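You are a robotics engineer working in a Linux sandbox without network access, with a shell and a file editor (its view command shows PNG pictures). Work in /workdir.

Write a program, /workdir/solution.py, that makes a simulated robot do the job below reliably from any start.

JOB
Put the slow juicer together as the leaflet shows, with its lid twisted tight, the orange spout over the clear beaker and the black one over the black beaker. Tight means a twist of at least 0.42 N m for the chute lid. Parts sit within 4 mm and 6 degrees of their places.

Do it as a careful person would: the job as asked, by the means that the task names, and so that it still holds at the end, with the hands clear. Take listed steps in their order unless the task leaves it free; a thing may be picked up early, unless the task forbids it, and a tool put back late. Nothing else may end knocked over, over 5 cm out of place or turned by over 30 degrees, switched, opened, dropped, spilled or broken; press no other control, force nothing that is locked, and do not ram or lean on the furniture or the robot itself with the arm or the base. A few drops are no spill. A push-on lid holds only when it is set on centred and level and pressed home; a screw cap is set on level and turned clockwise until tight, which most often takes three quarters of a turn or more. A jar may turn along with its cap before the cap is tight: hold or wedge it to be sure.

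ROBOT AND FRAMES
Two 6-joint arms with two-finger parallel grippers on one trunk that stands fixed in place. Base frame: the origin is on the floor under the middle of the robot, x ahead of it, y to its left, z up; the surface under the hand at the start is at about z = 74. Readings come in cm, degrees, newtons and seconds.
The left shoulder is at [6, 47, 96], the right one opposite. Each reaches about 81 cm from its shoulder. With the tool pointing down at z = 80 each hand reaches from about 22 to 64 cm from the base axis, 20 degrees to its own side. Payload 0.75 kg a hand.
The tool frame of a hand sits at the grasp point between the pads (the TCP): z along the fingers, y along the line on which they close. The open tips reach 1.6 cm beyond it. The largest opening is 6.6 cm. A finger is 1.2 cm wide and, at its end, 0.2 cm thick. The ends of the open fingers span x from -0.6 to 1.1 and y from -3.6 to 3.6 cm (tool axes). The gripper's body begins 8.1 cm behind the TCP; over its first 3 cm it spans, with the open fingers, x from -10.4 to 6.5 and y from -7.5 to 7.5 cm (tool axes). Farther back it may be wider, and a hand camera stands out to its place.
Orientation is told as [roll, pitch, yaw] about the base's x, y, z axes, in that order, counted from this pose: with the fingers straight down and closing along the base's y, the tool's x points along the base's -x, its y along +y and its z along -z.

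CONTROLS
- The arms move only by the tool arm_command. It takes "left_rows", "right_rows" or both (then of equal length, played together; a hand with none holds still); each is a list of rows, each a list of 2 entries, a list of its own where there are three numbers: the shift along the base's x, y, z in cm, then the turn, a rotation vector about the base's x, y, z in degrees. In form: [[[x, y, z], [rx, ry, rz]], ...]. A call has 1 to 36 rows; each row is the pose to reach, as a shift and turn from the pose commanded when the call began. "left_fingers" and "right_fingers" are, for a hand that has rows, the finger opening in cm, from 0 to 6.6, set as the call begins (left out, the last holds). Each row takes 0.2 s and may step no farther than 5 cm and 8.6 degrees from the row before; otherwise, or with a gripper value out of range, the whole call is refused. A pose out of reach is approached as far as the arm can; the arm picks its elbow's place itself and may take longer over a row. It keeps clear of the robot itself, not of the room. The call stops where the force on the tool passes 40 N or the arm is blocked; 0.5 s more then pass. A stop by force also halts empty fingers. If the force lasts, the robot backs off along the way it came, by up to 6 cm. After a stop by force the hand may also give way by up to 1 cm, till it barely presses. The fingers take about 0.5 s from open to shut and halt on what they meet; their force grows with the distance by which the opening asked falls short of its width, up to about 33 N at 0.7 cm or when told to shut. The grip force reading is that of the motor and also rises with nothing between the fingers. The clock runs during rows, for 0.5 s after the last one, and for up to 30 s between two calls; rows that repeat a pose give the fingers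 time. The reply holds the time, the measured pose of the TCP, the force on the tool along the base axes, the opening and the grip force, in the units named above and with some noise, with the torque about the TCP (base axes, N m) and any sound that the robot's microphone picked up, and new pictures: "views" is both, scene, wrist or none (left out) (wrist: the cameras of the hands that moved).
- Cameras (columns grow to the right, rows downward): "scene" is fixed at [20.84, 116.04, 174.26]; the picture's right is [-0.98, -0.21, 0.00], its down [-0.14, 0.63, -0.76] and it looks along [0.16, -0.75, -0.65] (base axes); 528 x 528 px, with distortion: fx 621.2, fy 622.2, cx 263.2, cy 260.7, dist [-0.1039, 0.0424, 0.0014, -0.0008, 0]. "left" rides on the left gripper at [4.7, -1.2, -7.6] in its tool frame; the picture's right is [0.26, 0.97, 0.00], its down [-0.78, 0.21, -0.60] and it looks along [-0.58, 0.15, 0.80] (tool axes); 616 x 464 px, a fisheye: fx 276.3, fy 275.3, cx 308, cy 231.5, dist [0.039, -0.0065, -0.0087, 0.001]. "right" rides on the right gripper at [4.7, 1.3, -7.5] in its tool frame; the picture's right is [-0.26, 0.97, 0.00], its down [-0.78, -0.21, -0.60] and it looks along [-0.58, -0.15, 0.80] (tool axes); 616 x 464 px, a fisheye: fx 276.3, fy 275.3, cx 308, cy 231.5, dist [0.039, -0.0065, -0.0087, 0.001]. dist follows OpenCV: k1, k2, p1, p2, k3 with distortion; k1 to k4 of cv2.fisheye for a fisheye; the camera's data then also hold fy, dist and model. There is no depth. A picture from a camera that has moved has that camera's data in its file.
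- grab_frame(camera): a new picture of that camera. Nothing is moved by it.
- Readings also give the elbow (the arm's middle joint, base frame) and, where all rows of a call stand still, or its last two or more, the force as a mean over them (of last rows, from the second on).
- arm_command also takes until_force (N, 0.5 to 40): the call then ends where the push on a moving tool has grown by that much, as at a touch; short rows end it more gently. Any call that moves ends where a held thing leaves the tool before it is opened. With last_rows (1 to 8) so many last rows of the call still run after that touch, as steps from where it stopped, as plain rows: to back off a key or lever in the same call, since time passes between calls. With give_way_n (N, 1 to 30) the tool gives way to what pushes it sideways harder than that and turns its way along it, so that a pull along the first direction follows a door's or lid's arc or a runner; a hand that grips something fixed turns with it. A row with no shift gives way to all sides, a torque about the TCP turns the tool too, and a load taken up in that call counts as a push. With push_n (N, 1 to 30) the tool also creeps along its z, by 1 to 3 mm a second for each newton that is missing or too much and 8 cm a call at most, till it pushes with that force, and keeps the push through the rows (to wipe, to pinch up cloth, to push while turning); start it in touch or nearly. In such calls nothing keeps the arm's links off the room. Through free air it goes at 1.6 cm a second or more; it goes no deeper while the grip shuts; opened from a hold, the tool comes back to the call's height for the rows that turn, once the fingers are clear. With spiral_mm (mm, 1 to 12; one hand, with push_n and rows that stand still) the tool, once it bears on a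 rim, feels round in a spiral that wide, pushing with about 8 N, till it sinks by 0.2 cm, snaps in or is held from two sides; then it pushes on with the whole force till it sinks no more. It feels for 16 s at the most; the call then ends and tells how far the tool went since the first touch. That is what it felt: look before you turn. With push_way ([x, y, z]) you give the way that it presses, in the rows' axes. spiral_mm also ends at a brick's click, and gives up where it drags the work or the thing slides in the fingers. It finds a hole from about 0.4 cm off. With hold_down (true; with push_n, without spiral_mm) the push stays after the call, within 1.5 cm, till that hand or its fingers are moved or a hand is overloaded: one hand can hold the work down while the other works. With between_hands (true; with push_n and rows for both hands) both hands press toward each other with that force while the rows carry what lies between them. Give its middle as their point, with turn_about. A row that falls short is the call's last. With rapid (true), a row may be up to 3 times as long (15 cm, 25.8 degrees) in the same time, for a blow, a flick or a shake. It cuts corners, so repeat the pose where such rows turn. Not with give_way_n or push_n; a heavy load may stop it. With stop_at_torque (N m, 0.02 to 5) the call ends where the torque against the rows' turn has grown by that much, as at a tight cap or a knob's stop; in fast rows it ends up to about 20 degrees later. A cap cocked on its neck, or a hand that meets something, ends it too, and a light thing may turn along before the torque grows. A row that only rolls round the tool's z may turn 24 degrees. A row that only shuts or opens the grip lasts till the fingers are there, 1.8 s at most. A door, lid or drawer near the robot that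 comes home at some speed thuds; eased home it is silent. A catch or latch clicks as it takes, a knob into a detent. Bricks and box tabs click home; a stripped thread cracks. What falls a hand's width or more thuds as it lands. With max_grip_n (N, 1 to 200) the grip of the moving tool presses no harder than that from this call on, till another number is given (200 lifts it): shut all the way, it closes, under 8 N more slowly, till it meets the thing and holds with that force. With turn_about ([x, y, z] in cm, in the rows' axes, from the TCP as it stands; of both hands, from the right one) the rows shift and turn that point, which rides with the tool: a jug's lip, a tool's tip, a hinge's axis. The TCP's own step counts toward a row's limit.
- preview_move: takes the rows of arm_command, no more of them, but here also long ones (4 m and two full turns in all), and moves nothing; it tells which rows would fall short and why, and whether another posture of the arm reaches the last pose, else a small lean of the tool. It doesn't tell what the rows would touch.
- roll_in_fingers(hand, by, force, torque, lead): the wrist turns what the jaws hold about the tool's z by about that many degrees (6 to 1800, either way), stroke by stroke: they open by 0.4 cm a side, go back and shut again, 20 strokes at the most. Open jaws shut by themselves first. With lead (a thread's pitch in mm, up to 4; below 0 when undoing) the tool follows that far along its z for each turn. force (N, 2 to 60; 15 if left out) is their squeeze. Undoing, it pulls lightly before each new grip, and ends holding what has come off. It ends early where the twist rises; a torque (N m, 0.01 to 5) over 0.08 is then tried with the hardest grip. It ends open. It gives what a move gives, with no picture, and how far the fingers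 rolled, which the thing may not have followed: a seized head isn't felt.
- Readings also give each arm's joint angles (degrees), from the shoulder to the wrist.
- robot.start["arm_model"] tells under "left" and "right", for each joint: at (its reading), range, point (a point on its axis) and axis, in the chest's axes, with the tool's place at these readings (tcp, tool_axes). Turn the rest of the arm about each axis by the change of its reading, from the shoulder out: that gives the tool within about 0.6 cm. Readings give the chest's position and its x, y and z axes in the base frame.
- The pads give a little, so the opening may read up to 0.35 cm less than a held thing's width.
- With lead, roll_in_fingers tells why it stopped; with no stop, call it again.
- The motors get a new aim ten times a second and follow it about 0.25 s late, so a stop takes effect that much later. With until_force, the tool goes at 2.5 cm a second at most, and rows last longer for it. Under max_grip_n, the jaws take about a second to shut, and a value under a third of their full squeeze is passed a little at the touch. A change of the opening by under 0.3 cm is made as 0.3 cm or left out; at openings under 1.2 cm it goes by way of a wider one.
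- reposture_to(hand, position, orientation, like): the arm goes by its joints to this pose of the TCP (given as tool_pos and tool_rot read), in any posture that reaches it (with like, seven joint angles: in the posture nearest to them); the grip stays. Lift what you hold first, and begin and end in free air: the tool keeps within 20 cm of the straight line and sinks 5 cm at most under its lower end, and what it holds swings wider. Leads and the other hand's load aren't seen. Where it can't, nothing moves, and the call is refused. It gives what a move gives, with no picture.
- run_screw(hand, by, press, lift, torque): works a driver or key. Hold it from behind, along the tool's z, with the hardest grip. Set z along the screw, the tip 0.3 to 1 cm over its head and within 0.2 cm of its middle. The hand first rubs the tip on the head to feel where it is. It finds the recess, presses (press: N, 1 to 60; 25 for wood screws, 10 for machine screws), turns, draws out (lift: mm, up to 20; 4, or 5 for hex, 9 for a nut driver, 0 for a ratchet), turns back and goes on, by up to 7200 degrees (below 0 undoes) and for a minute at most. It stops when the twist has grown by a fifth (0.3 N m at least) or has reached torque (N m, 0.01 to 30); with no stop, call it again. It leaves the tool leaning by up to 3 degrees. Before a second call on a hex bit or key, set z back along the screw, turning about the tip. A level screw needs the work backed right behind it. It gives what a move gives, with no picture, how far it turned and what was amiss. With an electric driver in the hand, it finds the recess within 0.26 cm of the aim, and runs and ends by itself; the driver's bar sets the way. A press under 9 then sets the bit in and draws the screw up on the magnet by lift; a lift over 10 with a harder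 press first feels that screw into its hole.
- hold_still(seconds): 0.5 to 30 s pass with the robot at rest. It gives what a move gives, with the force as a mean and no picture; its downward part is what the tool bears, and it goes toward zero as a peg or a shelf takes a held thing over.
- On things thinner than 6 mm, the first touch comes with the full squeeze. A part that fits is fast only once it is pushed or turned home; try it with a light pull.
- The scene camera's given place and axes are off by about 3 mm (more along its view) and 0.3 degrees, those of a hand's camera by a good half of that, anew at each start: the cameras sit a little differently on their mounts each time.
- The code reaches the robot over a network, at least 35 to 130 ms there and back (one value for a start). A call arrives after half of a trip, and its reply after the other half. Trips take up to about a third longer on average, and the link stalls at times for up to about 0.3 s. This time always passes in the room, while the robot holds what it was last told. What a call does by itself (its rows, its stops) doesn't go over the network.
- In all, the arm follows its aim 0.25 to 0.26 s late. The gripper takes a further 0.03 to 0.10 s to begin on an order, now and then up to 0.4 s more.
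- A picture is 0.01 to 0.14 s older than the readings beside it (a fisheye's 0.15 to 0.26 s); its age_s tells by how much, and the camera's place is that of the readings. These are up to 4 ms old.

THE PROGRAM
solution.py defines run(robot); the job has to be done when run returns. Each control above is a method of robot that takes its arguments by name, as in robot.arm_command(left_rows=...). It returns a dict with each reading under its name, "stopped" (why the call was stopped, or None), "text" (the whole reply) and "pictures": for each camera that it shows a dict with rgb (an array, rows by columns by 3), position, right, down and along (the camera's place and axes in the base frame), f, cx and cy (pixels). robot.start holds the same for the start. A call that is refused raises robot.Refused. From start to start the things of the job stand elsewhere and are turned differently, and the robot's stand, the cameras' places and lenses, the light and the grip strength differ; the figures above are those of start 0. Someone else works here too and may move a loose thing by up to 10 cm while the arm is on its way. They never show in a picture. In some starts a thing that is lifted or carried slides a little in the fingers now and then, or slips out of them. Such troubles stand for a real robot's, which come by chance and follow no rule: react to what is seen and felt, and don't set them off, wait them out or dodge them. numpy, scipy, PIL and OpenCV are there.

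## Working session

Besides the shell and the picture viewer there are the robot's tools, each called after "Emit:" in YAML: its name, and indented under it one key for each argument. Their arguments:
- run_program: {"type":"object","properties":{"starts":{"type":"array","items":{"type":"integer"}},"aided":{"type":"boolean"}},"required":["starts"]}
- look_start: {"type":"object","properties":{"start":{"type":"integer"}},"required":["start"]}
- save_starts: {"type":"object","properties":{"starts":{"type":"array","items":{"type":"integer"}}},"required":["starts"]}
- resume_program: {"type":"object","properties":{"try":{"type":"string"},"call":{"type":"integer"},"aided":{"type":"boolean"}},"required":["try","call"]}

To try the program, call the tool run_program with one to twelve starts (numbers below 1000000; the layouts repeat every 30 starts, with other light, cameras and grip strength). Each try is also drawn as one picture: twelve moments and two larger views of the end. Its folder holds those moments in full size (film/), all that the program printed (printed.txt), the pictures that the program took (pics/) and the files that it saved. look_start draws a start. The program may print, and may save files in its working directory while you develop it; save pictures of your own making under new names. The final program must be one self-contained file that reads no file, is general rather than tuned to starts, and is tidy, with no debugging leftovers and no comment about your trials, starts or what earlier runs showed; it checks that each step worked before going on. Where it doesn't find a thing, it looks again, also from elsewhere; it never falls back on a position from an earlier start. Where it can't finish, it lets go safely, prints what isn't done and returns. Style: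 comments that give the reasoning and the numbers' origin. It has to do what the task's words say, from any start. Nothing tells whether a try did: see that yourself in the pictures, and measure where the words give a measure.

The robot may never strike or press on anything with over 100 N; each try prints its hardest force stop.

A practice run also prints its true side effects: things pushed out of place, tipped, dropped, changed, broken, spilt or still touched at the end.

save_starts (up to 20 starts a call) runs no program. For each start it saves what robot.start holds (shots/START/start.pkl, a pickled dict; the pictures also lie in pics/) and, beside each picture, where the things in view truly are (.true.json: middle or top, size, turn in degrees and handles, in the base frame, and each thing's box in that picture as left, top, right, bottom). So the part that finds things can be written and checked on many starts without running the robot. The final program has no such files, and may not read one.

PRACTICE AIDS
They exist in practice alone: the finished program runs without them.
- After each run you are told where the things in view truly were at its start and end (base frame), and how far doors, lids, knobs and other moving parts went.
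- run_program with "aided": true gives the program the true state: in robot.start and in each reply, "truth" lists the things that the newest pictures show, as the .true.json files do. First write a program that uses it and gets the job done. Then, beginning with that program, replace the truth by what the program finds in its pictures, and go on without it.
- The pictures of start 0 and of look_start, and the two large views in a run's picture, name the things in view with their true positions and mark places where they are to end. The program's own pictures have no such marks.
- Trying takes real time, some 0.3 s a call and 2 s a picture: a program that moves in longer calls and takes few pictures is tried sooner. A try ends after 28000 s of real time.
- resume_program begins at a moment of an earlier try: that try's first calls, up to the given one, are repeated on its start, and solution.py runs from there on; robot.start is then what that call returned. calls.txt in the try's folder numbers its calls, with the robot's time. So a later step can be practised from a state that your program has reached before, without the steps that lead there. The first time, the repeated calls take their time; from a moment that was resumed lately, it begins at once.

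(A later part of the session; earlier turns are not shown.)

```bash
cd /workdir && cat src/h_job.py
```

```text
# ---------------------------------------------------------------- the job

# Lookouts 34 cm over the table, as (x, y towards the hand's own side, azimuth inwards, tilt).
# The camera's clear part of the picture covers some 50 by 20 cm from there.
LOOKOUTS = [(35, 14, 35, 3), (50, 24, 15, 12), (50, 42, 0, 8), (36, 38, 0, 0)]
MORE_LOOKOUTS = [(30, 24, 70, 0), (46, 12, 50, 20), (60, 30, 20, 28), (44, 56, -20, 8)]
# Where a part that catches on a rim is tried next, in cm from where it seems to belong.
TRIES = [(0, 0), (0, 0), (0.22, 0.11), (-0.22, -0.11), (-0.11, 0.22), (0.11, -0.22)]
TIGHT = 0.42  # N m


class Job:
    def __init__(self, robot):
        arms = [Arm(robot, "left"), Arm(robot, "right")]
        self.world = World(arms)
        self.planner = Planner(self.world)
        self.hands = {arm: Hand(arm, self.world) for arm in arms}
        self.things = self.world.things
        self.base = self.things["base"]
        self.active = self.hands[arms[0]]
        for arm in arms:
            self.world.read(View(robot.start["pictures"][arm.side], arm))

    def hand(self, arm):
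        """An arm's hand, with the other one out of its way."""
        if self.active.arm is not arm:
            self.active.park()
            self.active = self.hands[arm]
        return self.active

    def look_out(self, arm, x, y, azimuth, tilt):
        hand, out = self.hand(arm), -arm.sign
        hand.travel(pose([x, out * y + 5, TABLE + 34], tool_axes(-out * azimuth, tilt)),
                    fingers=OPEN)
        hand.look()
        return hand.view

    def find(self, thing):
        """Looks from one place after another till a thing shows, the last hand first."""
        arms = sorted(self.hands, key=lambda arm: arm is not self.active.arm)
        for lookouts, arm in itertools.product((LOOKOUTS, MORE_LOOKOUTS), arms):
            for lookout in lookouts:
                if thing.local is None:
                    self.look_out(arm, *lookout)
        if thing.local is None:
            raise Trouble("the %s is nowhere to be seen" % thing.name)

    def grasp(self, thing, leg):
        """Closes the fingers on a thing, after a look from above and one from close by."""
        hand, grip, world = self.hand(leg.arm), GRIPS[thing.name], self.world
        above = backed(leg.taking, BACK)
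        hand.travel(shifted(above, UP * max(0, TABLE + 12 - above[2, 3])), fingers=OPEN)
        near = np.clip((grip.depth + 0.6) / -leg.taking[2, 2], 2.5, BACK)
        for distance in (near, 0):
            if thing.holder is None:
                world.loosen(thing.slot, [0.25, 0.25, 0, 0, 0, 1.5])
            if not hand.look(thing):
                world.forget(thing)
                raise Trouble("the %s is not where it was" % thing.name)
            tool = matched(world.frame(thing), leg.hold, leg.taking, 360 if thing.shape.keys else 1)
            moved = step_of(inverse(leg.taking) @ tool)
            if np.linalg.norm(moved[:3]) > 2 or np.linalg.norm(moved[3:]) > 12:
                raise Trouble("the %s has moved" % thing.name)
            hand.straight(backed(tool, distance), pace=2.0 if distance else 1.0,
                          fingers=max(grip.gap, 4.0) if distance else grip.gap)
        hand.settle(tool, 0.15)
        self.close(hand, thing)

    def close(self, hand, thing):
        grip = GRIPS[thing.name]
        hand.fingers(0, max_grip_n=grip.force)
        if grip.force < 8 or hand.arm.width > grip.width + 0.2:
            hand.arm.wait(1.5)  # a gentle grip shuts slowly, and any may begin late
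        if not max(0.12, grip.width - 0.5) < hand.arm.width < grip.width + 0.4:
            raise Trouble("the fingers have not closed well on the %s" % thing.name)

    def take(self, thing, leg):
        self.grasp(thing, leg)
        hand, lift = self.active, 3.0
        if thing.holder is self.base:
            lift = max(GRIPS[thing.name].entry + 1.5 - self.offset(thing)[2, 3], 1.5)
        self.world.put(thing, self.world.frame(thing), [0.25, 0.25, 0.2, 3, 3, 4], leg.arm)
        hand.straight(shifted(hand.tool, lift * UP))

    def offset(self, thing):
        """A thing's pose in the frame of its seat."""
        return inverse(self.planner.seat(thing)) @ self.world.frame(thing)

    def seated(self, thing):
        """The other parts are centred by what they sit on; a beaker only by the hand, and it
        is allowed the 4 mm of the job less the 1 mm that the pictures may be off."""
        off, middle = self.offset(thing), UP * thing.shape.height / 2
        shift = apply(off, middle) - middle
        return (np.hypot(*shift[:2]) < (0.28 if "beaker" in thing.name else 0.55)
                and abs(shift[2]) < 0.4 and lean(off) < min(5.5, 17 / thing.shape.radius)
                and not (thing.shape.keys and abs(heading(off[:, 0])) > 6))

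    def aim(self, leg, height, aside=(0, 0), spin=0):
        """The tool's pose with the held thing upright, so high over where it is to go."""
        thing = self.active.held
        goal = shifted(self.planner.seat(thing) if leg.spot is None else leg.spot, (*aside, height))
        hold = inverse(self.active.in_hand())
        tool = matched(goal, hold, leg.setting, GRIPS[thing.name].turn)
        return tool @ inverse(hold) @ pose(axes=about_z(spin)) @ hold

    def height(self, leg):
        """How high the held thing's underside is over where it is to go."""
        hand = self.active
        return -hand.miss(self.aim(leg, 0), hand.in_hand()[:3, 3])[2]

    def lower(self, leg, lowest, aside):
        """Lowers the held thing in short steps, each aimed afresh, till it is that low or
        bears on something. The arm then stays behind, with about 4 N to the cm; friction
        alone also holds it back at times, but shows as less than 4 N."""
        hand, height = self.active, self.height(leg)
        foot = hand.in_hand()[:3, 3]
        while height > lowest:
            height = max(height - 0.55, lowest)
            tool = self.aim(leg, height, aside)
            hand.step(tool, foot, touching=True)
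            if -hand.miss(tool, foot)[2] > (0.7 if hand.arm.force[2] > 4 else 1.3):
                break

    def wind_in(self, leg, aside):
        """The auger's socket is six-sided and takes the shaft within 10 degrees. Resting on
        the shaft, the auger is turned to and fro, ever wider, till it has sunk."""
        hand = self.active
        for spin in np.r_[4:16:4, 16:-16:-4, -16:32:4, 32:-33:-4]:
            height = self.height(leg)
            if not 0.5 < height < 3.5:
                break
            hand.play([hand.posture(self.aim(leg, height, aside, spin))], press=4)

    def insert(self, leg, entry, drop):
        """Brings the held thing down; where it catches, looks again and tries a little aside."""
        hand, thing = self.active, self.active.held
        height, lowest = entry + 0.5, drop - 0.25 if drop else -0.9
        down = drop + GRIPS[thing.name].slack
        for aside in TRIES:
            tool = self.aim(leg, height, aside)
            hand.straight(tool)
            hand.settle(tool, 0.1, hand.in_hand()[:3, 3])
            self.lower(leg, lowest, aside)
            if thing.shape.bead and leg.spot is None:
                self.wind_in(leg, aside)
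            self.world.jolt()
            if self.height(leg) > down:
                hand.look()
            if self.height(leg) < down:
                return
            height = self.height(leg) + 0.9
        raise Trouble("the %s does not go down" % thing.name)

    def set_down(self, thing, leg):
        hand, grip, world = self.active, GRIPS[thing.name], self.world
        entry, drop = (grip.entry, grip.drop) if leg.spot is None else (0.3, 0)
        if not hand.look():
            raise Trouble("the %s does not show in the hand" % thing.name)
        over = self.aim(leg, entry + 3)
        hand.travel(hand.vantage(over, self.things[grip.on]) if leg.spot is None else over)
        hand.look()
        hand.travel(self.aim(leg, entry + 1.5))
        hand.look()
        self.insert(leg, entry, drop)
        place = pose((self.aim(leg, 0) @ hand.in_hand())[:3, 3],
                     about_z(heading(world.frame(thing)[:, 0])))
        hand.fingers(grip.gap, max_grip_n=200)
        if leg.spot is None:
            world.put(thing, place, [0.25, 0.25, 0.3, 2.5, 2.5, 4], self.base)
        else:
            world.put(thing, place, FLAT + [0.3, 0.3, 0, 0, 0, 4])
        self.withdraw(thing)

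    def withdraw(self, thing):
        """Draws the fingers back, and looks at the thing that they have let go."""
        hand = self.active
        hand.straight(backed(hand.tool, 3), pace=0.8)
        hand.straight(backed(hand.tool, BACK - 3), fingers=OPEN)
        for _ in range(2):
            if hand.look(thing):
                return
            hand.travel(hand.vantage(shifted(hand.tool, 4 * UP), thing))
        self.world.forget(thing)
        raise Trouble("the %s does not show where it was put" % thing.name)

    def recover(self):
        """Frees the hand after a mishap; it keeps what it still holds."""
        hand = self.active
        hand.arm.wait(1.0)  # emptied fingers take that to shut
        if hand.held and hand.arm.width < 0.12:
            self.world.forget(hand.held)
        if not hand.held:
            hand.fingers(min(hand.arm.width + 1.7, OPEN), max_grip_n=200)
        for _ in range(6):
            if hand.space().clearance(hand.arm.q) > 1.0:
                break
            way = UP if hand.held else -hand.tool[:3, 2]
            hand.arm.follow(hand.line(shifted(hand.tool, 2 * way)))

    def fit(self, thing):
        """Brings a part to its seat, in as many carries as that takes."""
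        for _ in range(8):
            try:
                if thing.local is None:
                    self.find(thing)
                leg = self.planner.next_leg(thing)
                if thing.holder is not leg.arm:
                    self.take(thing, leg)
                self.set_down(thing, leg)
                if leg.spot is None and self.seated(thing):
                    return self.settle(thing)
            except Trouble as trouble:
                print("Trying again:", trouble)
                self.recover()
        raise Trouble("the %s is not in its place" % thing.name)

    def settle(self, thing, sunk=0):
        """A seated part stands level at a known height, which helps the later pictures."""
        off, middle = self.offset(thing), UP * thing.shape.height / 2
        place = pose([*apply(off, middle)[:2], -sunk], about_z(heading(off[:, 0])))
        self.world.put(thing, self.planner.seat(thing) @ place, [0.12, 0.12, 0.06, 0.4, 0.4, 2],
                       self.base)

    def tighten(self):
        """Screws the lid down in strokes. The chamber's spout comes up against the base's rim,
        which keeps it from turning along, and a press keeps it from riding up there.

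        The wrist's friction adds some 0.14 N m to the reading, give or take 0.15. The twist
        grows by 0.02 N m a degree, so the lid is turned on for 14 degrees after it first reads
        tight, unless it reads 0.3 more, as it does at the thread's end."""
        lid = self.things["lid"]
        leg, arc = self.planner.stroke(lid)
        self.grasp(lid, leg)
        hand, peak, beyond, total = self.active, 0, 0, 0

        def turned(angle, up=0):
            axis = pose(self.world.frame(lid)[:3, 3])
            spun = shifted(axis, up * UP) @ pose(axes=about_z(angle)) @ inverse(axis)
            return hand.posture(spun @ start)

        def done():
            return beyond >= 14 or peak > TIGHT + 0.3 or total > 240

        while True:
            start, angle = hand.tool, 0
            while angle < arc and not done():
                step = 6 if peak < 0.12 else 3 if peak < TIGHT else 2
                angle, total = angle + step, total + step
                hand.play([turned(-angle)], press=min(8 + 30 * peak, 24))
                twist = hand.arm.torque[2] - 0.14
                beyond += step * (peak > TIGHT and twist > TIGHT - 0.1)
                peak = max(peak, twist)
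            if done():
                break
            hand.fingers(OPEN)
            hand.play([turned(a, 0.5) for a in np.r_[-angle:0:5.0, 0]])
            hand.look(lid)
            tool = matched(self.world.frame(lid), leg.hold, leg.taking, 1)
            hand.straight(tool)
            hand.settle(tool, 0.2)
            self.close(hand, lid)
        start = hand.tool
        hand.play([hand.arm.q, turned(1.5)])  # the strain goes out before the fingers open
        hand.fingers(OPEN)
        self.world.jolt()
        self.withdraw(lid)
        self.settle(lid, 0.3)
        if peak < TIGHT:
            raise Trouble("the lid does not get tight")

    def assemble(self):
        views = [self.look_out(arm, *lookout) for arm in self.hands for lookout in LOOKOUTS]
        self.find(self.base)
        self.world.place_leaflet(views)
        for name in GRIPS:
            self.fit(self.things[name])
            if name == "lid":
                self.tighten()

    def leave(self):
        """Sets down what the hand may still hold, and takes the hand away."""
        hand = self.active
        if hand.held:
            self.set_down(hand.held, self.planner.way_out(hand.held))
        hand.park()


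def run(robot):
    job = Job(robot)
    try:
        job.assemble()
    except Trouble as trouble:
        print("Not done:", trouble)
        job.recover()
    job.leave()
```

```bash
cd /workdir && cat src/a_geom.py src/b_arm.py
```

```text
"""Puts the slow juicer together as its leaflet shows.

Units are cm, degrees and newtons; poses are 4 x 4 matrices in the base frame.
"""
import itertools

import cv2
import numpy as np
from scipy.ndimage import maximum_filter
from scipy.spatial.transform import Rotation


# ---------------------------------------------------------------- geometry

UP = np.array([0.0, 0.0, 1.0])
TOOL_DOWN = np.diag([-1.0, 1.0, -1.0])  # the tool's axes at roll = pitch = yaw = 0


def turn(vector):
    """Matrix of a rotation vector."""
    return cv2.Rodrigues(np.radians(np.asarray(vector, float)))[0]


def turn_of(matrix):
    """Rotation vector of a matrix."""
    return Rotation.from_matrix(matrix[:3, :3]).as_rotvec(degrees=True)


def about_y(angle):
    c, s = np.cos(np.radians(angle)), np.sin(np.radians(angle))
    return np.array([[c, 0, s], [0, 1, 0], [-s, 0, c]])


def about_z(angle):
    c, s = np.cos(np.radians(angle)), np.sin(np.radians(angle))
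    return np.array([[c, -s, 0], [s, c, 0], [0, 0, 1]])


def pose(position=(0, 0, 0), axes=None):
    result = np.eye(4)
    result[:3, 3] = position
    if axes is not None:
        result[:3, :3] = axes
    return result


def inverse(t):
    return pose(-t[:3, :3].T @ t[:3, 3], t[:3, :3].T)


def nudge(step):
    """Pose of a small step: three shifts, then a rotation vector."""
    return pose(step[:3], turn(step[3:]))


def step_of(t):
    return np.r_[t[:3, 3], turn_of(t)]


def shifted(t, shift):
    return pose(t[:3, 3] + shift, t[:3, :3])


def apply(t, points):
    return np.asarray(points, float) @ t[:3, :3].T + t[:3, 3]


def unit(v):
    return v / (np.linalg.norm(v, axis=-1, keepdims=True) + 1e-12)


def heading(v):
    return np.degrees(np.arctan2(v[1], v[0]))


def toward(angle):
    return about_z(angle)[:, 0]


def wrap(angle):
    return (angle + 180) % 360 - 180


def lean(t):
    """Angle between a pose's z axis and the vertical."""
    return np.degrees(np.arccos(np.clip(t[2, 2], -1, 1)))


def tool_axes(azimuth, tilt):
    """Fingers tilted from straight down towards an azimuth, closing along a level line."""
    return about_z(azimuth) @ about_y(-tilt) @ TOOL_DOWN


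class Trouble(Exception):
    """A step did not work; the message says which."""


# ---------------------------------------------------------------- the arms

# Links as robot.start["arm_model"] gives them with all joints at zero.
UPPER_ARM = np.array([5.95, 0.0, 30.0])
FOREARM = 30.0
HAND = 20.0
JOINTS = [0, 1, 3, 4, 5, 6]  # the third of the seven readings is a fixed joint
STIFFNESS = np.array([1.4, 3.5, 3.5, 1.2, 1.4, 0.5])  # N m a degree, from the force readings
MATTERS = np.array([0.07, 0.07, 0.25, 0.7, 0.7, 1.2])  # errors of a pose that weigh alike
OPEN = 6.6


class Arm:
    """One arm in terms of its readings: kinematics, and rows that allow for friction."""

    def __init__(self, robot, side):
        self.robot, self.side = robot, side
        self.sign = -1 if side == "left" else 1  # the arms' roll joints are mirrored
        model = robot.start["arm_model"][side]
        self.shoulder = np.add(model["point"][1], robot.start["chest position"])
        self.limits = np.array(model["range"])[JOINTS]
        # By how much the command leads the joints: to cross their play, and to press.
        self.lag, self.strain = np.zeros(6), np.zeros(6)
        self.read(robot.start)
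        picture = robot.start["pictures"][side]
        self.mount = inverse(self.forward(self.q)) @ camera_pose(picture)

    def read(self, reply):
        """Takes the joints from the tool's pose, which is read more finely than they are."""
        axes = Rotation.from_euler("xyz", reply[self.side + "_tool_rot"], degrees=True)
        tool = pose(reply[self.side + "_tool_pos"], axes.as_matrix() @ TOOL_DOWN)
        coarse = np.array(reply[self.side + "_joint angles"])[JOINTS]
        fine = self.backward(tool)
        self.q = fine if fine is not None and np.abs(fine - coarse).max() < 2 else coarse
        self.width = reply[self.side + "_width"]
        self.squeeze = reply[self.side + "_finger_force"]
        self.force = np.array(reply[self.side + "_wrist_force"])
        self.torque = np.array(reply[self.side + "_torque"])

    def links(self, q):
        """Elbow, wrist and the tool's axes."""
        swing = about_z(self.sign * q[0])
        elbow = self.shoulder + swing @ about_y(q[1]) @ UPPER_ARM
        fore = swing @ about_y(q[1] + q[2])
        axes = fore @ about_z(self.sign * q[3]) @ about_y(q[4]) @ about_z(self.sign * q[5])
        return elbow, elbow + FOREARM * fore[:, 2], axes

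    def forward(self, q):
        _, wrist, axes = self.links(q)
        return pose(wrist + HAND * axes[:, 2], axes)

    def backward(self, tool):
        """Joints for a pose, elbow up and wrist bent down as at the start; None if too far."""
        wrist = tool[:3, 3] - HAND * tool[:3, 2] - self.shoulder
        upper, reach = np.linalg.norm(UPPER_ARM), np.linalg.norm(wrist)
        if not 5 < reach < upper + FOREARM:
            return None
        crank = np.degrees(np.arctan2(UPPER_ARM[0], UPPER_ARM[2]))
        bend = np.degrees(np.arccos((reach**2 - upper**2 - FOREARM**2) / (2 * upper * FOREARM)))
        rise = np.degrees(np.arccos((reach**2 + upper**2 - FOREARM**2) / (2 * upper * reach)))
        pitch = np.degrees(np.arctan2(np.hypot(wrist[0], wrist[1]), wrist[2])) - rise - crank
        m = (about_z(heading(wrist)) @ about_y(pitch + bend + crank)).T @ tool[:3, :3]
        return np.array([self.sign * heading(wrist), pitch, bend + crank,
                         self.sign * heading(m[:2, 2]), lean(m),
                         self.sign * heading([-m[2, 0], m[2, 1]])])

    def room(self, q):
        """Degrees left to the nearest limit. The arm is stretched at an elbow of 11, and
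        the wrist's two rolls fall into one line at a bend of 0: both count as limits."""
        if q is None:
            return -90.0
        return min((q - self.limits[:, 0]).min() - 3, (self.limits[:, 1] - q).min() - 3,
                   q[2] - 30, 160 - q[2], q[4] - 10, 125 - abs(q[3]))

    @staticmethod
    def levers(q):
        """Level lever arms (m) with which the arm's weight loads its three pitch joints."""
        a = np.radians(q)
        upper = 0.0595 * np.cos(a[1]) + 0.3 * np.sin(a[1])
        fore = 0.3 * np.sin(a[1] + a[2])
        hand = 0.2 * (np.sin(a[1] + a[2]) * np.cos(a[4])
                      + np.cos(a[1] + a[2]) * np.sin(a[4]) * np.cos(a[3]))
        return np.array([0, upper + 0.6 * fore + 0.25 * hand, fore + 0.4 * hand, 0, hand, 0])

    def sticking(self, q):
        """A joint stands still until its command leads it by this much: half the play that
        shows in the readings when it reverses, which grows with its load."""
        return abs(self.levers(q)) * [0, 1.5, 1.0, 0, 0, 0] + [0.25, 0.25, 0.14, 0.18, 0.11, 0.25]

    def command(self, q, lag):
        """The command that holds the joints at q: they sag by some degrees per m of lever."""
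        return q + lag - self.levers(q) * [0, 3.7, 2.1, 0, 1.2, 0]

    def paced(self, postures):
        """Rows through postures: well within a row's limits, and gentle at both ends."""
        fine = np.vstack([np.linspace(a, b, 12, endpoint=False)
                          for a, b in zip(postures, postures[1:])] + [postures[-1]])
        tools = [self.forward(q) for q in fine]
        steps = np.array([step_of(inverse(a) @ b) for a, b in zip(tools, tools[1:])])
        rows = np.r_[0, np.cumsum(np.max([np.linalg.norm(steps[:, :3], axis=1) / 3.3,
                                          np.linalg.norm(steps[:, 3:], axis=1) / 6.5,
                                          np.abs(np.diff(fine, axis=0)).max(1) / 8], axis=0))]
        pace = np.r_[0.4, np.ones(int(rows[-1])), 0.6, 0.25]
        marks = np.cumsum(pace) / pace.sum() * rows[-1]
        return list(np.array([np.interp(marks, rows, joint) for joint in fine.T]).T)

    def short_step(self, goal, point):
        """Joints that bring a point of the tool to where it is at the goal's joints. A joint
        that has to cross its play lands badly, so others stand in for it where they can."""
        def at(q):
            tool = self.forward(q)
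            return np.r_[apply(tool, point), turn_of(tool[:3, :3] @ end[:3, :3].T)] / MATTERS

        end = self.forward(goal)
        want = at(goal) - at(self.q)
        rates = np.transpose([at(goal + small) - at(goal) for small in 0.1 * np.eye(6)]) / 0.1
        best, play = (np.inf, goal), self.sticking(goal)
        for used in itertools.product((0, 1), repeat=6):
            moves = rates * used
            step = np.linalg.solve(moves.T @ moves + 0.05 * np.eye(6), moves.T @ want)
            doubt = (0.25 * abs(np.sign(step) * play - self.lag)
                     + 0.15 * np.minimum(abs(step), 0.6))
            error = ((moves @ step - want) ** 2).sum() + ((moves * doubt) ** 2).sum()
            best = min(best, (error, self.q + step), key=lambda pair: pair[0])
        return best[1]

    def give(self, q, press):
        """The lead of the commands with which the tool presses straight down with a force."""
        sink = [self.forward(q)[2, 3] - self.forward(q + small)[2, 3] for small in 0.1 * np.eye(6)]
        return press * np.degrees(sink) / 10 / STIFFNESS

    def commands(self, path, lead, press):
        """Commanded poses along a path of joints, the present one first, and the leads at its
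        end. Each joint's command leads it across its play; the strain changes by at most 1.5
        degrees a row. A row that this makes too long is divided."""
        poses = [self.forward(self.command(self.q, self.lag + self.strain))]
        lag, strain, before = self.lag, self.strain, self.q
        for count, q in enumerate(itertools.chain(path, itertools.repeat(path[-1]))):
            change = self.give(q, press) - strain
            if count >= len(path) and abs(change).max() < 0.01:
                return poses, lag, strain
            strain = strain + change / max(abs(change).max() / 1.5, 1)
            aim = np.sign(q - before) * self.sticking(q)
            lag = lag + (aim - lag) * lead * np.minimum(np.abs(q - before) / 0.03, 1)
            step = step_of(inverse(poses[-1]) @ self.forward(self.command(q, lag + strain)))
            rows = int(max(np.linalg.norm(step[:3]) / 4.8, np.linalg.norm(step[3:]) / 8.3)) + 1
            poses += [poses[-1] @ nudge(step * (k + 1) / rows) for k in range(rows)]
            before = q

    def follow(self, path, fingers=None, lead=1.0, press=0, touching=False, **options):
        """Plays a path of joints, a row each. Gives the reason if it was stopped."""
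        was, restarted = self.q, False
        poses, lag, strain = self.commands(path, lead, press)
        if fingers is not None:
            options[self.side + "_fingers"] = float(fingers)
        for first in range(0, len(poses) - 1, 36):
            begin, *ends = poses[first:first + 37]
            options[self.side + "_rows"] = [
                [(end - begin)[:3, 3].tolist(), turn_of(end @ inverse(begin)).tolist()]
                for end in ends]
            try:
                reply = self.robot.arm_command(**options)
            except self.robot.Refused as refusal:
                return str(refusal)
            self.read(reply)
            if reply["stopped"] or any("out of reach" in key for key in reply):
                # The robot then takes the measured pose for its command.
                self.lag, self.strain, restarted = np.zeros(6), np.zeros(6), True
            if reply["stopped"]:
                return reply["stopped"]
        if restarted:
            return "it fell short" if abs(path[-1] - self.q).max() > 10 else None
        # A joint that moved is near the end of its play, whatever the model says; one that
        # stayed behind has taken up that much more of it.
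        leading, play = lag + path[-1] - self.q, self.sticking(self.q)
        moved = (((self.q - was) * np.sign(lag) > 0.15)
                 | (abs(path[-1] - self.q) < 0.5 * np.ptp(path, axis=0)))
        self.lag = np.clip(np.where(moved, 0.7 * np.sign(lag) * play + 0.3 * leading, leading),
                           -play - 0.3, play + 0.3)
        # Up to 4 mm beyond that is the model's error, which the next step takes up. More is a
        # touch: the next step must not add to it, or the push would grow and grow.
        beyond = self.forward(self.q + leading - self.lag) - self.forward(self.q)
        touched = press or (touching and np.linalg.norm(beyond[:3, 3]) > 0.4)
        self.strain = strain + (leading - self.lag if touched else 0)
        return None

    def wait(self, seconds):
        self.read(self.robot.hold_still(seconds=seconds))
```

```bash
cd /workdir && cat src/c_shapes.py src/d_view.py
```

```text
# ---------------------------------------------------------------- the parts' shapes

SPACING = 0.4  # between the points at which an edge is looked for
UNSEEN, OTHER, TOP, DARK, PALE, RED, ORANGE = range(7)  # colours; TOP is the table's


def circle(radius, height, count, first=0, last=360, middle=(0, 0)):
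    a = np.radians(first + (last - first) * (np.arange(count) + 0.5) / count)
    return np.c_[middle[0] + radius * np.cos(a), middle[1] + radius * np.sin(a),
                 np.full(count, height)]


def ring(radius, height, first=0, last=360, faces=None):
    """A round edge. A row of an edge holds a point, its tangent and the normals of the two
    faces that meet there; if those are given (by their rise), it only counts as an outline."""
    count = int(np.radians(last - first) * max(radius / SPACING, 4))
    normals = [circle(np.cos(a), np.sin(a), count, first, last) * (faces is not None)
               for a in np.radians(faces or (0, 0))]
    return np.hstack([circle(radius, height, count, first, last),
                      circle(1, 0, count, first + 90, last + 90), *normals])


def hoop(inner, outer, low, high, *arc):
    """The outline of a hoop; where two of its faces show, they are too alike to tell apart."""
    return [ring(inner, low, *arc, faces=(180, -90)), ring(outer, low, *arc, faces=(-90, 0)),
            ring(outer, high, *arc, faces=(0, 90)), ring(inner, high, *arc, faces=(90, 180))]


def line(begin, end, faces=(np.zeros(3), np.zeros(3))):
    way = np.subtract(end, begin, dtype=float)
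    count = int(np.linalg.norm(way) / SPACING) + 1
    points = begin + way * ((np.arange(count) + 0.5) / count)[:, None]
    return np.c_[points, np.tile(np.r_[unit(way), faces[0], faces[1]], (count, 1))]


def prism(corners, low, high):
    """Edges of an upright prism, its corners given anticlockwise."""
    corners = np.c_[corners, np.zeros(len(corners))]
    after = np.roll(corners, -1, axis=0)
    sides = unit(np.cross(after - corners, UP))
    edges = []
    for a, b, side, before in zip(corners, after, sides, np.roll(sides, 1, axis=0)):
        edges += [line(a + low * UP, b + low * UP, (side, -UP)),
                  line(a + high * UP, b + high * UP, (side, UP)),
                  line(a + low * UP, a + high * UP, (side, before))]
    return np.vstack(edges)


def block(first, last, half, low, high, inner):
    """Edges of a box along x, less those of the end (0 or 1) by which it is fixed."""
    edges = prism([(first, -half), (last, -half), (last, half), (first, half)], low, high)
    return edges[abs(edges[:, 0] - (first, last)[inner]) > 0.01]


def helix(turns, heights, radii):
    """Points and tangents of a right-handed helix from the x axis on, its radius by height."""
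    shares = np.linspace(0, 1, 48 * turns)
    z = heights[0] + shares * (heights[-1] - heights[0])
    a, r = 2 * np.pi * turns * shares, np.interp(z, heights, radii)
    points = np.c_[r * np.cos(a), r * np.sin(a), z]
    return np.c_[points, unit(np.gradient(points, axis=0))]


class Shape:
    """A part in its own frame, whose origin is the middle of its underside.

    walls: lines of (radius, height) that, turned about the axis, hide what lies behind them;
        a third number shifts the axis along x
    edges: the edges that show well
    flanks: (radius, height, radius, height) of the walls whose outline shows well
    mark: a colour and points that have it, by which it is told from the other parts
    keys: more such marks, that tell how it is turned
    bulk: (x, radius, height) of upright cylinders that enclose it, if one is too coarse
    bead: the middle line of a round bead on it, and that bead's radius
    """

    def __init__(self, walls, edges, flanks, mark, keys=(), bulk=None, bead=None):
        self.walls = np.array([[*a[:2], *b[:2], sum(a[2:])]
                               for wall in walls for a, b in zip(wall, wall[1:])])
        self.edges = np.vstack(edges)
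        self.flanks, self.mark, self.keys, self.bead = flanks, mark, keys, bead
        self.radius = self.walls[:, [0, 2]].max()
        self.height = self.walls[:, [1, 3]].max()
        self.reach = np.hypot(self.edges[:, 0], self.edges[:, 1]).max()
        self.bulk = bulk or [(0, self.reach, self.height)]
        self.round = not bead and not any(x for x, _, _ in self.bulk)
        self.skin = np.vstack([circle(r, z, 14, middle=(x, 0))
                               for x, r, top in self.bulk for z in (0, top)])

    def outline(self, eye):
        """Points and tangents of the edges that may show from a place."""
        way = eye - self.edges[:, :3]
        facing = (way * self.edges[:, 6:9]).sum(1) * (way * self.edges[:, 9:]).sum(1)
        edges = [self.edges[facing <= 0]]
        for r1, z1, r2, z2 in self.flanks:
            grazing = (r1 + (r2 - r1) * (eye[2] - z1) / (z2 - z1)) / np.hypot(eye[0], eye[1])
            for side in (-1, 1) if abs(grazing) < 0.95 else ():
                out = toward(heading(eye) + side * np.degrees(np.arccos(grazing)))
                edges.append(line(r1 * out + z1 * UP, r2 * out + z2 * UP))
        edges = [edge[:, :6] for edge in edges]
        if self.bead:
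            middle, radius = self.bead
            out = radius * unit(np.cross(middle[:, 3:], eye - middle[:, :3]))
            edges += [middle + np.c_[side * out, 0 * out] for side in (-1, 1)]
        return np.hsplit(np.vstack(edges), 2)

    def hides(self, eye, points):
        """Which lines of sight pass through a wall (each a cone, or flat)."""
        r1, z1, r2, z2, shift = self.walls.T[:, :, None]
        length = np.linalg.norm(eye - points, axis=1)
        (x, y, z), (dx, dy, dz) = points.T, (eye - points).T / length
        x = x - shift
        slope = (r2 - r1) / np.where(z2 == z1, 1e-5, z2 - z1)
        r, dr = r1 + slope * (z - z1), slope * dz
        a = dx * dx + dy * dy - dr * dr + 1e-12
        b = x * dx + y * dy - r * dr
        root = np.sqrt(np.maximum(b * b - a * (x * x + y * y - r * r), 0))
        hidden = np.zeros(len(points), bool)
        for t in ((root - b) / a, (-root - b) / a):
            share = (z + t * dz - z1) / np.where(z2 == z1, 1e-5, z2 - z1)
            hidden |= ((root > 0.01) & (t > 0.15) & (t < length)
                       & (share > 0) & (share < 1)).any(0)
        if self.bead:
            to = self.bead[0][:, None, :3] - points
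            t = (to * np.c_[dx, dy, dz]).sum(2)
            hidden |= ((t > 0.5) & ((to**2).sum(2) - t**2 < (0.95 * self.bead[1]) ** 2)).any(0)
        return hidden


class Stack:
    """Shapes, each with its pose, taken as one. Fitted alone, a part might take a neighbour's
    rim for its own."""

    def __init__(self, parts):
        self.parts = [(shape, place, np.linalg.inv(place)) for shape, place in parts]

    def outline(self, eye):
        edges = [(place, shape.outline(apply(back, eye))) for shape, place, back in self.parts]
        return (np.vstack([apply(place, points) for place, (points, _) in edges]),
                np.vstack([tangents @ place[:3, :3].T for place, (_, tangents) in edges]))

    def hides(self, eye, points):
        hidden = np.zeros(len(points), bool)
        for shape, _, back in self.parts:
            hidden[~hidden] = shape.hides(apply(back, eye), apply(back, points[~hidden]))
        return hidden


def rim(gap):
    """Half of the rim on the base's deck, and the gap for a spout at which it begins."""
    first, last = gap + 22.5, gap + 157.5
    ends = [line(r * toward(a) + DECK * UP, r * toward(a) + (DECK + 0.66) * UP,
                 (toward(a + face), out * toward(a)))
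            for a, face in ((first, -90), (last, 90)) for r, out in ((5.22, -1), (5.56, 1))]
    return [ring(5.56, DECK, gap - 20, gap + 20), *ends,
            *hoop(5.22, 5.56, DECK, DECK + 0.66, first, last)]


def beaker(colour):
    return Shape([[(0, 0), (2.87, 0), (2.87, 6.48), (2.58, 6.48), (2.58, 0.3)]],
                 [ring(2.87, 0), ring(2.87, 6.48), ring(2.58, 6.48)], [(2.87, 0, 2.87, 6.48)],
                 (colour, np.r_[circle(2.2, 0.6, 10), circle(2.2, 6.0, 10)]))


def auger():
    """A domed body with a knob, and three turns of a round flight whose ends are cut off."""
    body = [(2.43, 0), (2.52, 3.47), (1.45, 5.64), (0.76, 6.05), (0.76, 7.62)]
    flanks = [(*a, *b) for a, b in zip(body, body[1:])]
    rises = [np.degrees(np.arctan2(r1 - r2, z2 - z1)) for r1, z1, r2, z2 in flanks]
    flight, thick = helix(3, [0.49, 3.47, 5.25], [2.52, 2.56, 1.74]), 0.29
    cut = ring(thick, 0)[::2, [0, 2, 1, 3, 5, 4, 6, 7, 8, 9, 10, 11]]  # upright, in the x-z plane
    return Shape([[(0, 0), *body, (0, 7.62)]],
                 [ring(*body[0], faces=(-90, 0)), ring(*body[1], faces=rises[:2]),
                  ring(*body[2], faces=rises[1:3]), ring(*body[3]), ring(*body[4]),
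                  *(cut + np.r_[end, np.zeros(9)] for end in flight[[0, -1], :3])], flanks,
                 (ORANGE, np.r_[circle(1.9, 0.7, 10), circle(1.9, 3.5, 10), circle(0.3, 7, 3)]),
                 bulk=[(0, 2.85, 5.5), (0, 0.8, 7.7)], bead=(flight, thick))


TRAY = np.vstack([circle(3.56, 0, 6, a - 9, a + 99, (x * 9.78, y * 2.6))[:, :2]
                  for a, x, y in ((0, 1, 1), (90, -1, 1), (180, -1, -1), (270, 1, -1))])
SEAT = 9.15  # from the base's axis to the middle of a beaker's seat
DECK = 9.48  # height of the base's top

# The sizes were measured on the parts. The base's x axis points to the juice beaker's seat,
# and the chamber's along its orange spout.
SHAPES = {
    "base": Shape(
        [[(5.56, 1.1), (5.56, DECK + 0.66), (5.22, DECK + 0.66), (5.22, DECK), (0.67, DECK),
          (0.67, 13.05), (0.4, 13.4)],
         *([(3.1, 1.1, x), (3.1, 1.6, x), (3.35, 1.6, x)] for x in (-SEAT, SEAT))],
        [prism(TRAY, 0.08, 1.13), ring(5.59, 1.13), *rim(0), *rim(180)],
        [(5.56, 1.13, 5.56, DECK), (0.67, 10.8, 0.67, 13.0)],
        (RED, np.r_[circle(4.2, DECK, 12), circle(2.5, DECK, 6)]),
        bulk=[(0, 5.7, 10.3), (0, 0.7, 13.5), (-8, 6.8, 1.6), (0, 6.8, 1.4), (8, 6.8, 1.6)]),
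    "pulp beaker": beaker(DARK),
    "juice beaker": beaker(PALE),
    "seal": Shape(
        [[(0.77, 0), (1.46, 0), (1.5, 0.84), (1.42, 0.95), (0.77, 0.86), (0.77, 0)]],
        [ring(1.46, 0), ring(1.5, 0.84), ring(1.42, 0.95, faces=(45, 90)), ring(0.77, 0.86)],
        [(1.5, 0.1, 1.5, 0.85)],
        (ORANGE, circle(1.15, 0.8, 12))),
    "chamber": Shape(
        [[(1.64, 0), (4.99, 0), (4.99, 7.39), (4.7, 7.39), (4.7, 0.1), (1.64, 0.1)]],
        [ring(4.99, 0), ring(4.99, 7.39), ring(4.7, 7.39), ring(1.64, 0.1),
         block(4.95, 6.52, 1.66, 0, 1.48, inner=0), block(6.52, 8.74, 0.91, 0, 1.51, inner=0),
         block(-8.76, -4.95, 1.65, 0, 2.51, inner=1)],
        [(4.99, 0, 4.99, 7.39)],
        (PALE, np.r_[circle(4.3, 0.4, 14), circle(3.0, 0.4, 10)]),
        [(ORANGE, line((5.5, 0, 1), (8.4, 0, 1))), (DARK, line((-8.4, 0, 1.5), (-5.5, 0, 1.5)))],
        [(0, 5.05, 7.5), (5.6, 1.9, 1.5), (7.8, 1.3, 1.5), (-7.3, 2.3, 2.6)]),
    "cage": Shape(
        [[(4.06, 0), (4.38, 0), (4.38, 0.66), (4.06, 0.66), (4.06, 0)],
         [(4.12, 5.49), (4.52, 5.49), (4.52, 6.33), (4.12, 6.33), (4.12, 5.49)]],
        [*hoop(4.06, 4.38, 0, 0.66), *hoop(4.12, 4.52, 5.49, 6.33)], [],
        (PALE, np.r_[circle(4.2, 0.4, 12), circle(4.35, 6.0, 20)])),
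    "strainer": Shape(
        [[(1.65, 0), (3.3, 0), (3.87, 5.81), (4.0, 5.81), (4.0, 6.73), (3.7, 6.73),
          (3.08, 0.26), (1.65, 0.26)]],
        [ring(3.3, 0), ring(4.0, 5.81), ring(4.0, 6.73), ring(3.7, 6.73), ring(1.65, 0.26)],
        [(3.3, 0, 3.87, 5.81), (4.0, 5.81, 4.0, 6.73)],
        (DARK, circle(3.55, 6.2, 20))),
    "auger": auger(),
    "lid": Shape(
        [[(2.1, 0.9), (5.48, 0), (5.48, 1.21), (2.37, 1.21), (2.37, 6.49), (2.1, 6.49),
          (2.1, 0.9)]],
        [ring(5.48, 0), ring(5.48, 1.21), ring(2.37, 1.21), ring(2.37, 6.49), ring(2.1, 6.49)],
        [(5.48, 0, 5.48, 1.21), (2.37, 1.21, 2.37, 6.49)],
        (PALE, np.r_[circle(4.8, 1.21, 16), circle(3.5, 1.21, 10)]),
        bulk=[(0, 5.55, 1.3), (0, 2.4, 6.6)]),
    "funnel": Shape(
        [[(2.45, 0), (2.75, 0), (2.75, 1.2), (4.56, 3.27), (4.27, 3.27), (2.52, 1.43),
          (2.09, 1.43), (2.45, 0)]],
        [ring(2.75, 0), ring(4.56, 3.27), ring(2.09, 1.43)],
        [(2.75, 0, 2.75, 1.2), (2.75, 1.2, 4.56, 3.25)],
        (RED, circle(3.8, 2.9, 20))),
    "pusher": Shape(
        [[(0, 0), (1.86, 0), (1.9, 4.78), (2.3, 4.78), (2.3, 5.1), (1.06, 5.1),
          (1.06, 6.6), (1.35, 7.05), (1.35, 7.66), (0, 7.66)]],
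        [ring(1.86, 0), ring(2.3, 4.78), ring(2.3, 5.1), ring(1.06, 5.1), ring(1.35, 7.66)],
        [(1.9, 0.1, 1.9, 4.78), (1.06, 5.1, 1.06, 6.6), (1.35, 7.05, 1.35, 7.66)],
        (DARK, np.r_[circle(1.4, 0.6, 8), circle(1.7, 5.0, 8), circle(0.7, 7.2, 4)])),
}

# A finger, section by section from its tip (tool axes): z, x from, x to, how far its inner
# side lies behind the pad, and its thickness.
FINGER = np.array([[1.7, -0.1, 0.8, 0, 0.15], [-3.3, -2.0, 1.75, 0.25, 2.0],
                   [-4.4, -2.5, 2.6, 0.3, 2.3], [-5.5, -2.7, 2.8, 0.35, 2.4],
                   [-8.0, -2.2, 2.2, 0.6, 2.5]])


def finger_sections(opening, side, levels):
    """The four corners of one finger's sections at these levels of the tool's z."""
    low, high, inset, thick = (np.interp(-levels, -FINGER[:, 0], c) for c in FINGER.T[1:])
    inner = opening / 2 + inset
    return np.stack([np.c_[x, side * y, levels] for x in (low, high)
                     for y in (inner, inner + thick)], axis=1)


# ---------------------------------------------------------------- pictures

BINS = 8  # edges are told apart by their direction, in steps of 180 / BINS degrees


def camera_pose(picture):
    u, _, vt = np.linalg.svd(np.array([picture["right"], picture["down"], picture["along"]]).T)
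    return pose(picture["position"], u @ vt)


class View:
    """A picture of a hand's camera: its edges and colours, less what the fingers hide."""

    def __init__(self, picture, arm):
        self.arm = arm
        self.focus = np.array([picture["f"], picture["fy"]])
        self.middle = np.array([picture["cx"], picture["cy"]])
        self.bend = np.r_[picture["dist"][3::-1], 1]
        self.rgb = cv2.GaussianBlur(np.asarray(picture["rgb"], np.float32), (0, 0), 0.8)
        self.size = np.array(self.rgb.shape[1::-1])
        self.free = self.find_free()
        self.gaps = self.find_edges()
        self.colours = self.find_colours()

    def project(self, points):
        """Pixels of points in the camera's frame, by OpenCV's fisheye model."""
        off = np.hypot(points[..., 0], points[..., 1]) + 1e-9
        angle = np.minimum(np.arctan2(off, points[..., 2]), 1.5)
        scale = angle * np.polyval(self.bend, angle * angle) / off
        return points[..., :2] * scale[..., None] * self.focus + self.middle

    def at(self, image, pixels, *layer):
        """An image's values at pixels; outside, those of its rim, which counts as hidden."""
        index = np.clip(pixels + 0.5, 0, self.size - 1).astype(int)
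        return image[(*layer, index[..., 1], index[..., 0])]

    def find_free(self):
        free = np.zeros(self.rgb.shape[:2], np.uint8)
        cv2.circle(free, self.middle.astype(int).tolist(), int(self.size[0] / 2), 1, -1)
        free[[0, -1]] = free[:, [0, -1]] = 0
        for side in (-1, 1):
            sections = finger_sections(self.arm.width, side, np.linspace(1.7, -8, 20))
            corners = self.project(apply(inverse(self.arm.mount), sections)).astype(np.int32)
            for pair in zip(corners, corners[1:]):
                cv2.fillConvexPoly(free, cv2.convexHull(np.vstack(pair)), 0)
        # The camera sits up to 2 mm off its given place, some 6 px at the fingers.
        return cv2.erode(free, cv2.getStructuringElement(cv2.MORPH_ELLIPSE, (15, 15))) > 0

    def find_edges(self):
        """For each direction, every pixel's distance to the nearest edge that runs so."""
        dx, dy = (cv2.Sobel(self.rgb, cv2.CV_32F, *d, scale=1 / 8) for d in ((1, 0), (0, 1)))
        xx, yy, xy = (dx * dx).sum(2), (dy * dy).sum(2), (dx * dy).sum(2)
        angle = 0.5 * np.arctan2(2 * xy, xx - yy)
        # Contrast is taken relative to brightness, so that edges in the shade count too.
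        strength = np.sqrt(xx + yy) * 250 / (self.rgb.mean(2) + 120)
        self.faint = max(3.5, 3.5 * np.percentile(strength[self.free], 35))
        gx, gy = ((20 * strength * f(angle)).astype(np.int16) for f in (np.cos, np.sin))
        edge = (cv2.Canny(gx, gy, 20 * self.faint, 32 * self.faint, L2gradient=True) > 0)
        edge &= self.free
        step = angle * BINS / np.pi
        return np.array([cv2.distanceTransform(
            (~edge | (abs((step - k + BINS / 2) % BINS - BINS / 2) > 1)).astype(np.uint8),
            cv2.DIST_L2, 3) for k in range(BINS)])

    def gap(self, pixels, normals):
        """How far from each pixel the nearest edge with that normal is."""
        bins = np.round(np.arctan2(normals[..., 1], normals[..., 0]) * BINS / np.pi).astype(int)
        return self.at(self.gaps, pixels, bins % BINS)

    def offsets(self, pixels, normals, reach):
        """How far along each normal the nearest edge lies, to a fraction of a pixel."""
        steps = np.arange(-reach - 1.5, reach + 1.6, 0.5)
        across = pixels[:, None] + steps[:, None] * normals[:, None]
        along = normals[:, None, ::-1] * [1, -1]
        strip = np.mean([cv2.remap(self.rgb, (across + k * along).astype(np.float32), None,
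                                   cv2.INTER_LINEAR) for k in (-1.5, 0, 1.5)], axis=0)
        slope = np.linalg.norm(strip[:, 4:] - strip[:, :-4], axis=2) / 2
        before, here, after = slope[:, :-2], slope[:, 1:-1], slope[:, 2:]
        contrast = here * 250 / (strip[:, 3:-3].mean(2) + 120) / self.faint
        peak = (here >= before) & (here > after) & (contrast > 0.8)
        worth = peak * np.minimum(contrast, 4) * np.exp(-(steps[3:-3] / reach) ** 2)
        best = np.arange(len(pixels)), worth.argmax(1)
        fine = (before - after)[best] / np.minimum((before + after - 2 * here)[best], -1e-6)
        return np.where(peak.any(1), steps[3:-3][best[1]] + fine / 4, np.inf)

    def find_colours(self):
        """Names each pixel's colour. Cast and brightness differ from camera to camera and
        across a picture, so all is taken relative to the yellow of the table near by."""
        small = self.rgb[::4, ::4]
        red, green, blue = np.moveaxis(small, 2, 0)
        yellow = (self.free[::4, ::4] & (np.minimum(red, green) > 1.12 * blue)
                  & (green > 0.75 * red)) * (green / 255) ** 4
        sums = cv2.GaussianBlur(np.dstack([small, np.ones_like(red)]) * yellow[..., None],
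                                (0, 0), 10)
        sums += 0.02 * sums.mean((0, 1)) + 1e-6 * np.float32([190, 180, 120, 1])
        top = cv2.resize(sums[..., :3] / sums[..., 3:], self.size)
        red, green, blue = np.moveaxis((self.rgb + 10) / (top + 10), 2, 0)
        warm, cold = np.log(red / green), np.log(blue / green)
        # The bounds lie between the values that the parts show in all kinds of light.
        return np.select(
            [~self.free, warm > 0.68, (warm > 0.22) & (cold < -0.15), warm > 0.22,
             green < 0.44, cold > 0.07, cold > -0.3],
            [UNSEEN, RED, ORANGE, OTHER, DARK, PALE, TOP], OTHER)

    def in_sight(self, shape, place, others):
        """The edges of a part that neither the fingers nor others hide, and their share."""
        eye = inverse(place)[:3, 3]
        points, tangents = shape.outline(eye)
        own = ~shape.hides(eye, points)
        seen = apply(place, points[own])
        keep = self.at(self.free, self.project(seen))
        for other, other_place in others:
            back = inverse(other_place)
            keep[keep] = ~other.hides(back[:3, 3], apply(back, seen[keep]))
        return points[own][keep], tangents[own][keep], keep.mean()

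    def share_of(self, colour, points):
        """The share of points (camera frame) that have a colour, and the share that show."""
        found = self.at(self.colours, self.project(points))
        shown = (found != UNSEEN).mean(-1)
        return (found == colour).mean(-1) / np.maximum(shown, 0.3), shown


class Match:
    """A part's edges fitted to a picture, from a guess of its pose in the camera's frame.

    step: from the guess to the fitted pose; weight: the inverse of its covariance;
    count: how many points of its edges should show, and shown: what share of all that is;
    share, sharp, close: the share of those that have an edge within 1.5 px, that have a clear
    one, and that have one within some 0.6 px.
    """

    def __init__(self, view, shape, guess, spread, others=()):
        self.view, self.shape, self.guess, self.others = view, shape, guess, others
        self.prior = np.linalg.inv(spread)
        self.step, self.weight = np.zeros(6), np.zeros((6, 6))
        self.share = self.sharp = self.close = self.count = self.shown = 0
        if self.search(np.linalg.cholesky(spread)):
            self.refine()
        self.pose = guess @ nudge(self.step)

    def sample(self):
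        """Pixels and normals of the edges in sight, and how the pixels move with the step."""
        place = self.guess @ nudge(self.step)
        points, tangents, self.shown = self.view.in_sight(self.shape, place, self.others)
        pixels, self.count = self.view.project(apply(place, points)), len(points)
        way = unit(self.view.project(apply(place, points + 0.01 * tangents)) - pixels)
        moves = [self.view.project(apply(self.guess @ nudge(self.step + small), points)) - pixels
                 for small in 0.01 * np.eye(6)]
        return pixels, way[:, ::-1] * [1, -1], np.stack(moves, axis=2) / 0.01

    def search(self, root):
        """Tries many poses, then more around the best, each round finer than the last."""
        dice = np.random.default_rng(0)
        kept = np.zeros((1, 6))
        for scale in (1.3, 0.6, 0.3, 0.15, 0.07):
            pixels, normals, moves = self.sample()
            if self.count < 12:
                return False
            few = slice(None, None, self.count // 120 + 1)
            pixels, normals, moves = pixels[few], normals[few], moves[few]
            slack = np.sqrt(((np.einsum("ni,nij->nj", normals, moves) @ root) ** 2).sum(1).mean())
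            slack = np.clip(0.35 * scale * slack, 1.2, 8)
            tries = np.r_[kept, kept[dice.integers(len(kept), size=700)]
                          + scale * dice.standard_normal((700, 6)) @ root.T]
            moved = pixels + ((tries - self.step) @ moves.reshape(-1, 6).T).reshape(
                len(tries), -1, 2)
            gaps = self.view.gap(moved, normals)
            # A full match is worth about as much as a step of ten standard deviations.
            worth = (50 * (1 / (1 + (gaps / slack) ** 2)).mean(1)
                     - 0.5 * ((tries @ self.prior) * tries).sum(1))
            kept = tries[np.argsort(-worth)[:int(6 + 20 * scale)]]
            self.step = kept[0]
        return True

    def refine(self):
        """Gauss-Newton steps on the edges' distances; those far off count for little."""
        for reach in (4, 3, 2.5, 2):
            pixels, normals, moves = self.sample()
            if self.count < 12:
                self.share = 0
                return
            offsets = self.view.offsets(pixels, normals, reach)
            self.share = np.mean(abs(offsets) < 1.5)
            self.close = np.mean(1 / (1 + (offsets / 0.6) ** 2))
            self.sharp = np.mean(self.view.gap(pixels, normals) < 1.6)
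            found = np.isfinite(offsets)
            rows, offsets = np.einsum("ni,nij->nj", normals, moves)[found], offsets[found]
            # Neighbouring points err alike, so each is given a standard deviation of 1.5 px.
            weighted = rows.T / (1 + (2.5 * offsets / reach) ** 2) / 1.5**2
            self.weight = weighted @ rows
            self.pull = weighted @ offsets + self.weight @ self.step
            self.step = np.linalg.solve(self.weight + self.prior, self.pull)

    def holds(self):
        """A true fit finds two thirds of its edges or more; clutter gives about half."""
        return self.quality() > 0.625

    def quality(self):
        enough = self.count >= 80 or (self.count >= 25 and self.shown > 0.3)
        return enough * (self.share + self.sharp) / 2

    def likeness(self):
        """How much this looks like the part standing free: edges, colour, table all round."""
        view, (colour, points) = self.view, self.shape.mark
        if self.shown < 0.7 or self.count < 20:
            return 0.0
        inside = view.share_of(colour, apply(self.pose, points))[0]
        pixels = view.project(apply(self.pose, self.shape.edges[:, :3]))
        ways = circle(1, 0, 40)[:, :2]
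        around = view.at(view.colours, pixels[(pixels @ ways.T).argmax(0)] + 4 * ways)
        around = (around == TOP).sum() / max((around != UNSEEN).sum(), 28)
        return self.share * np.sqrt(self.sharp * inside * around)
```

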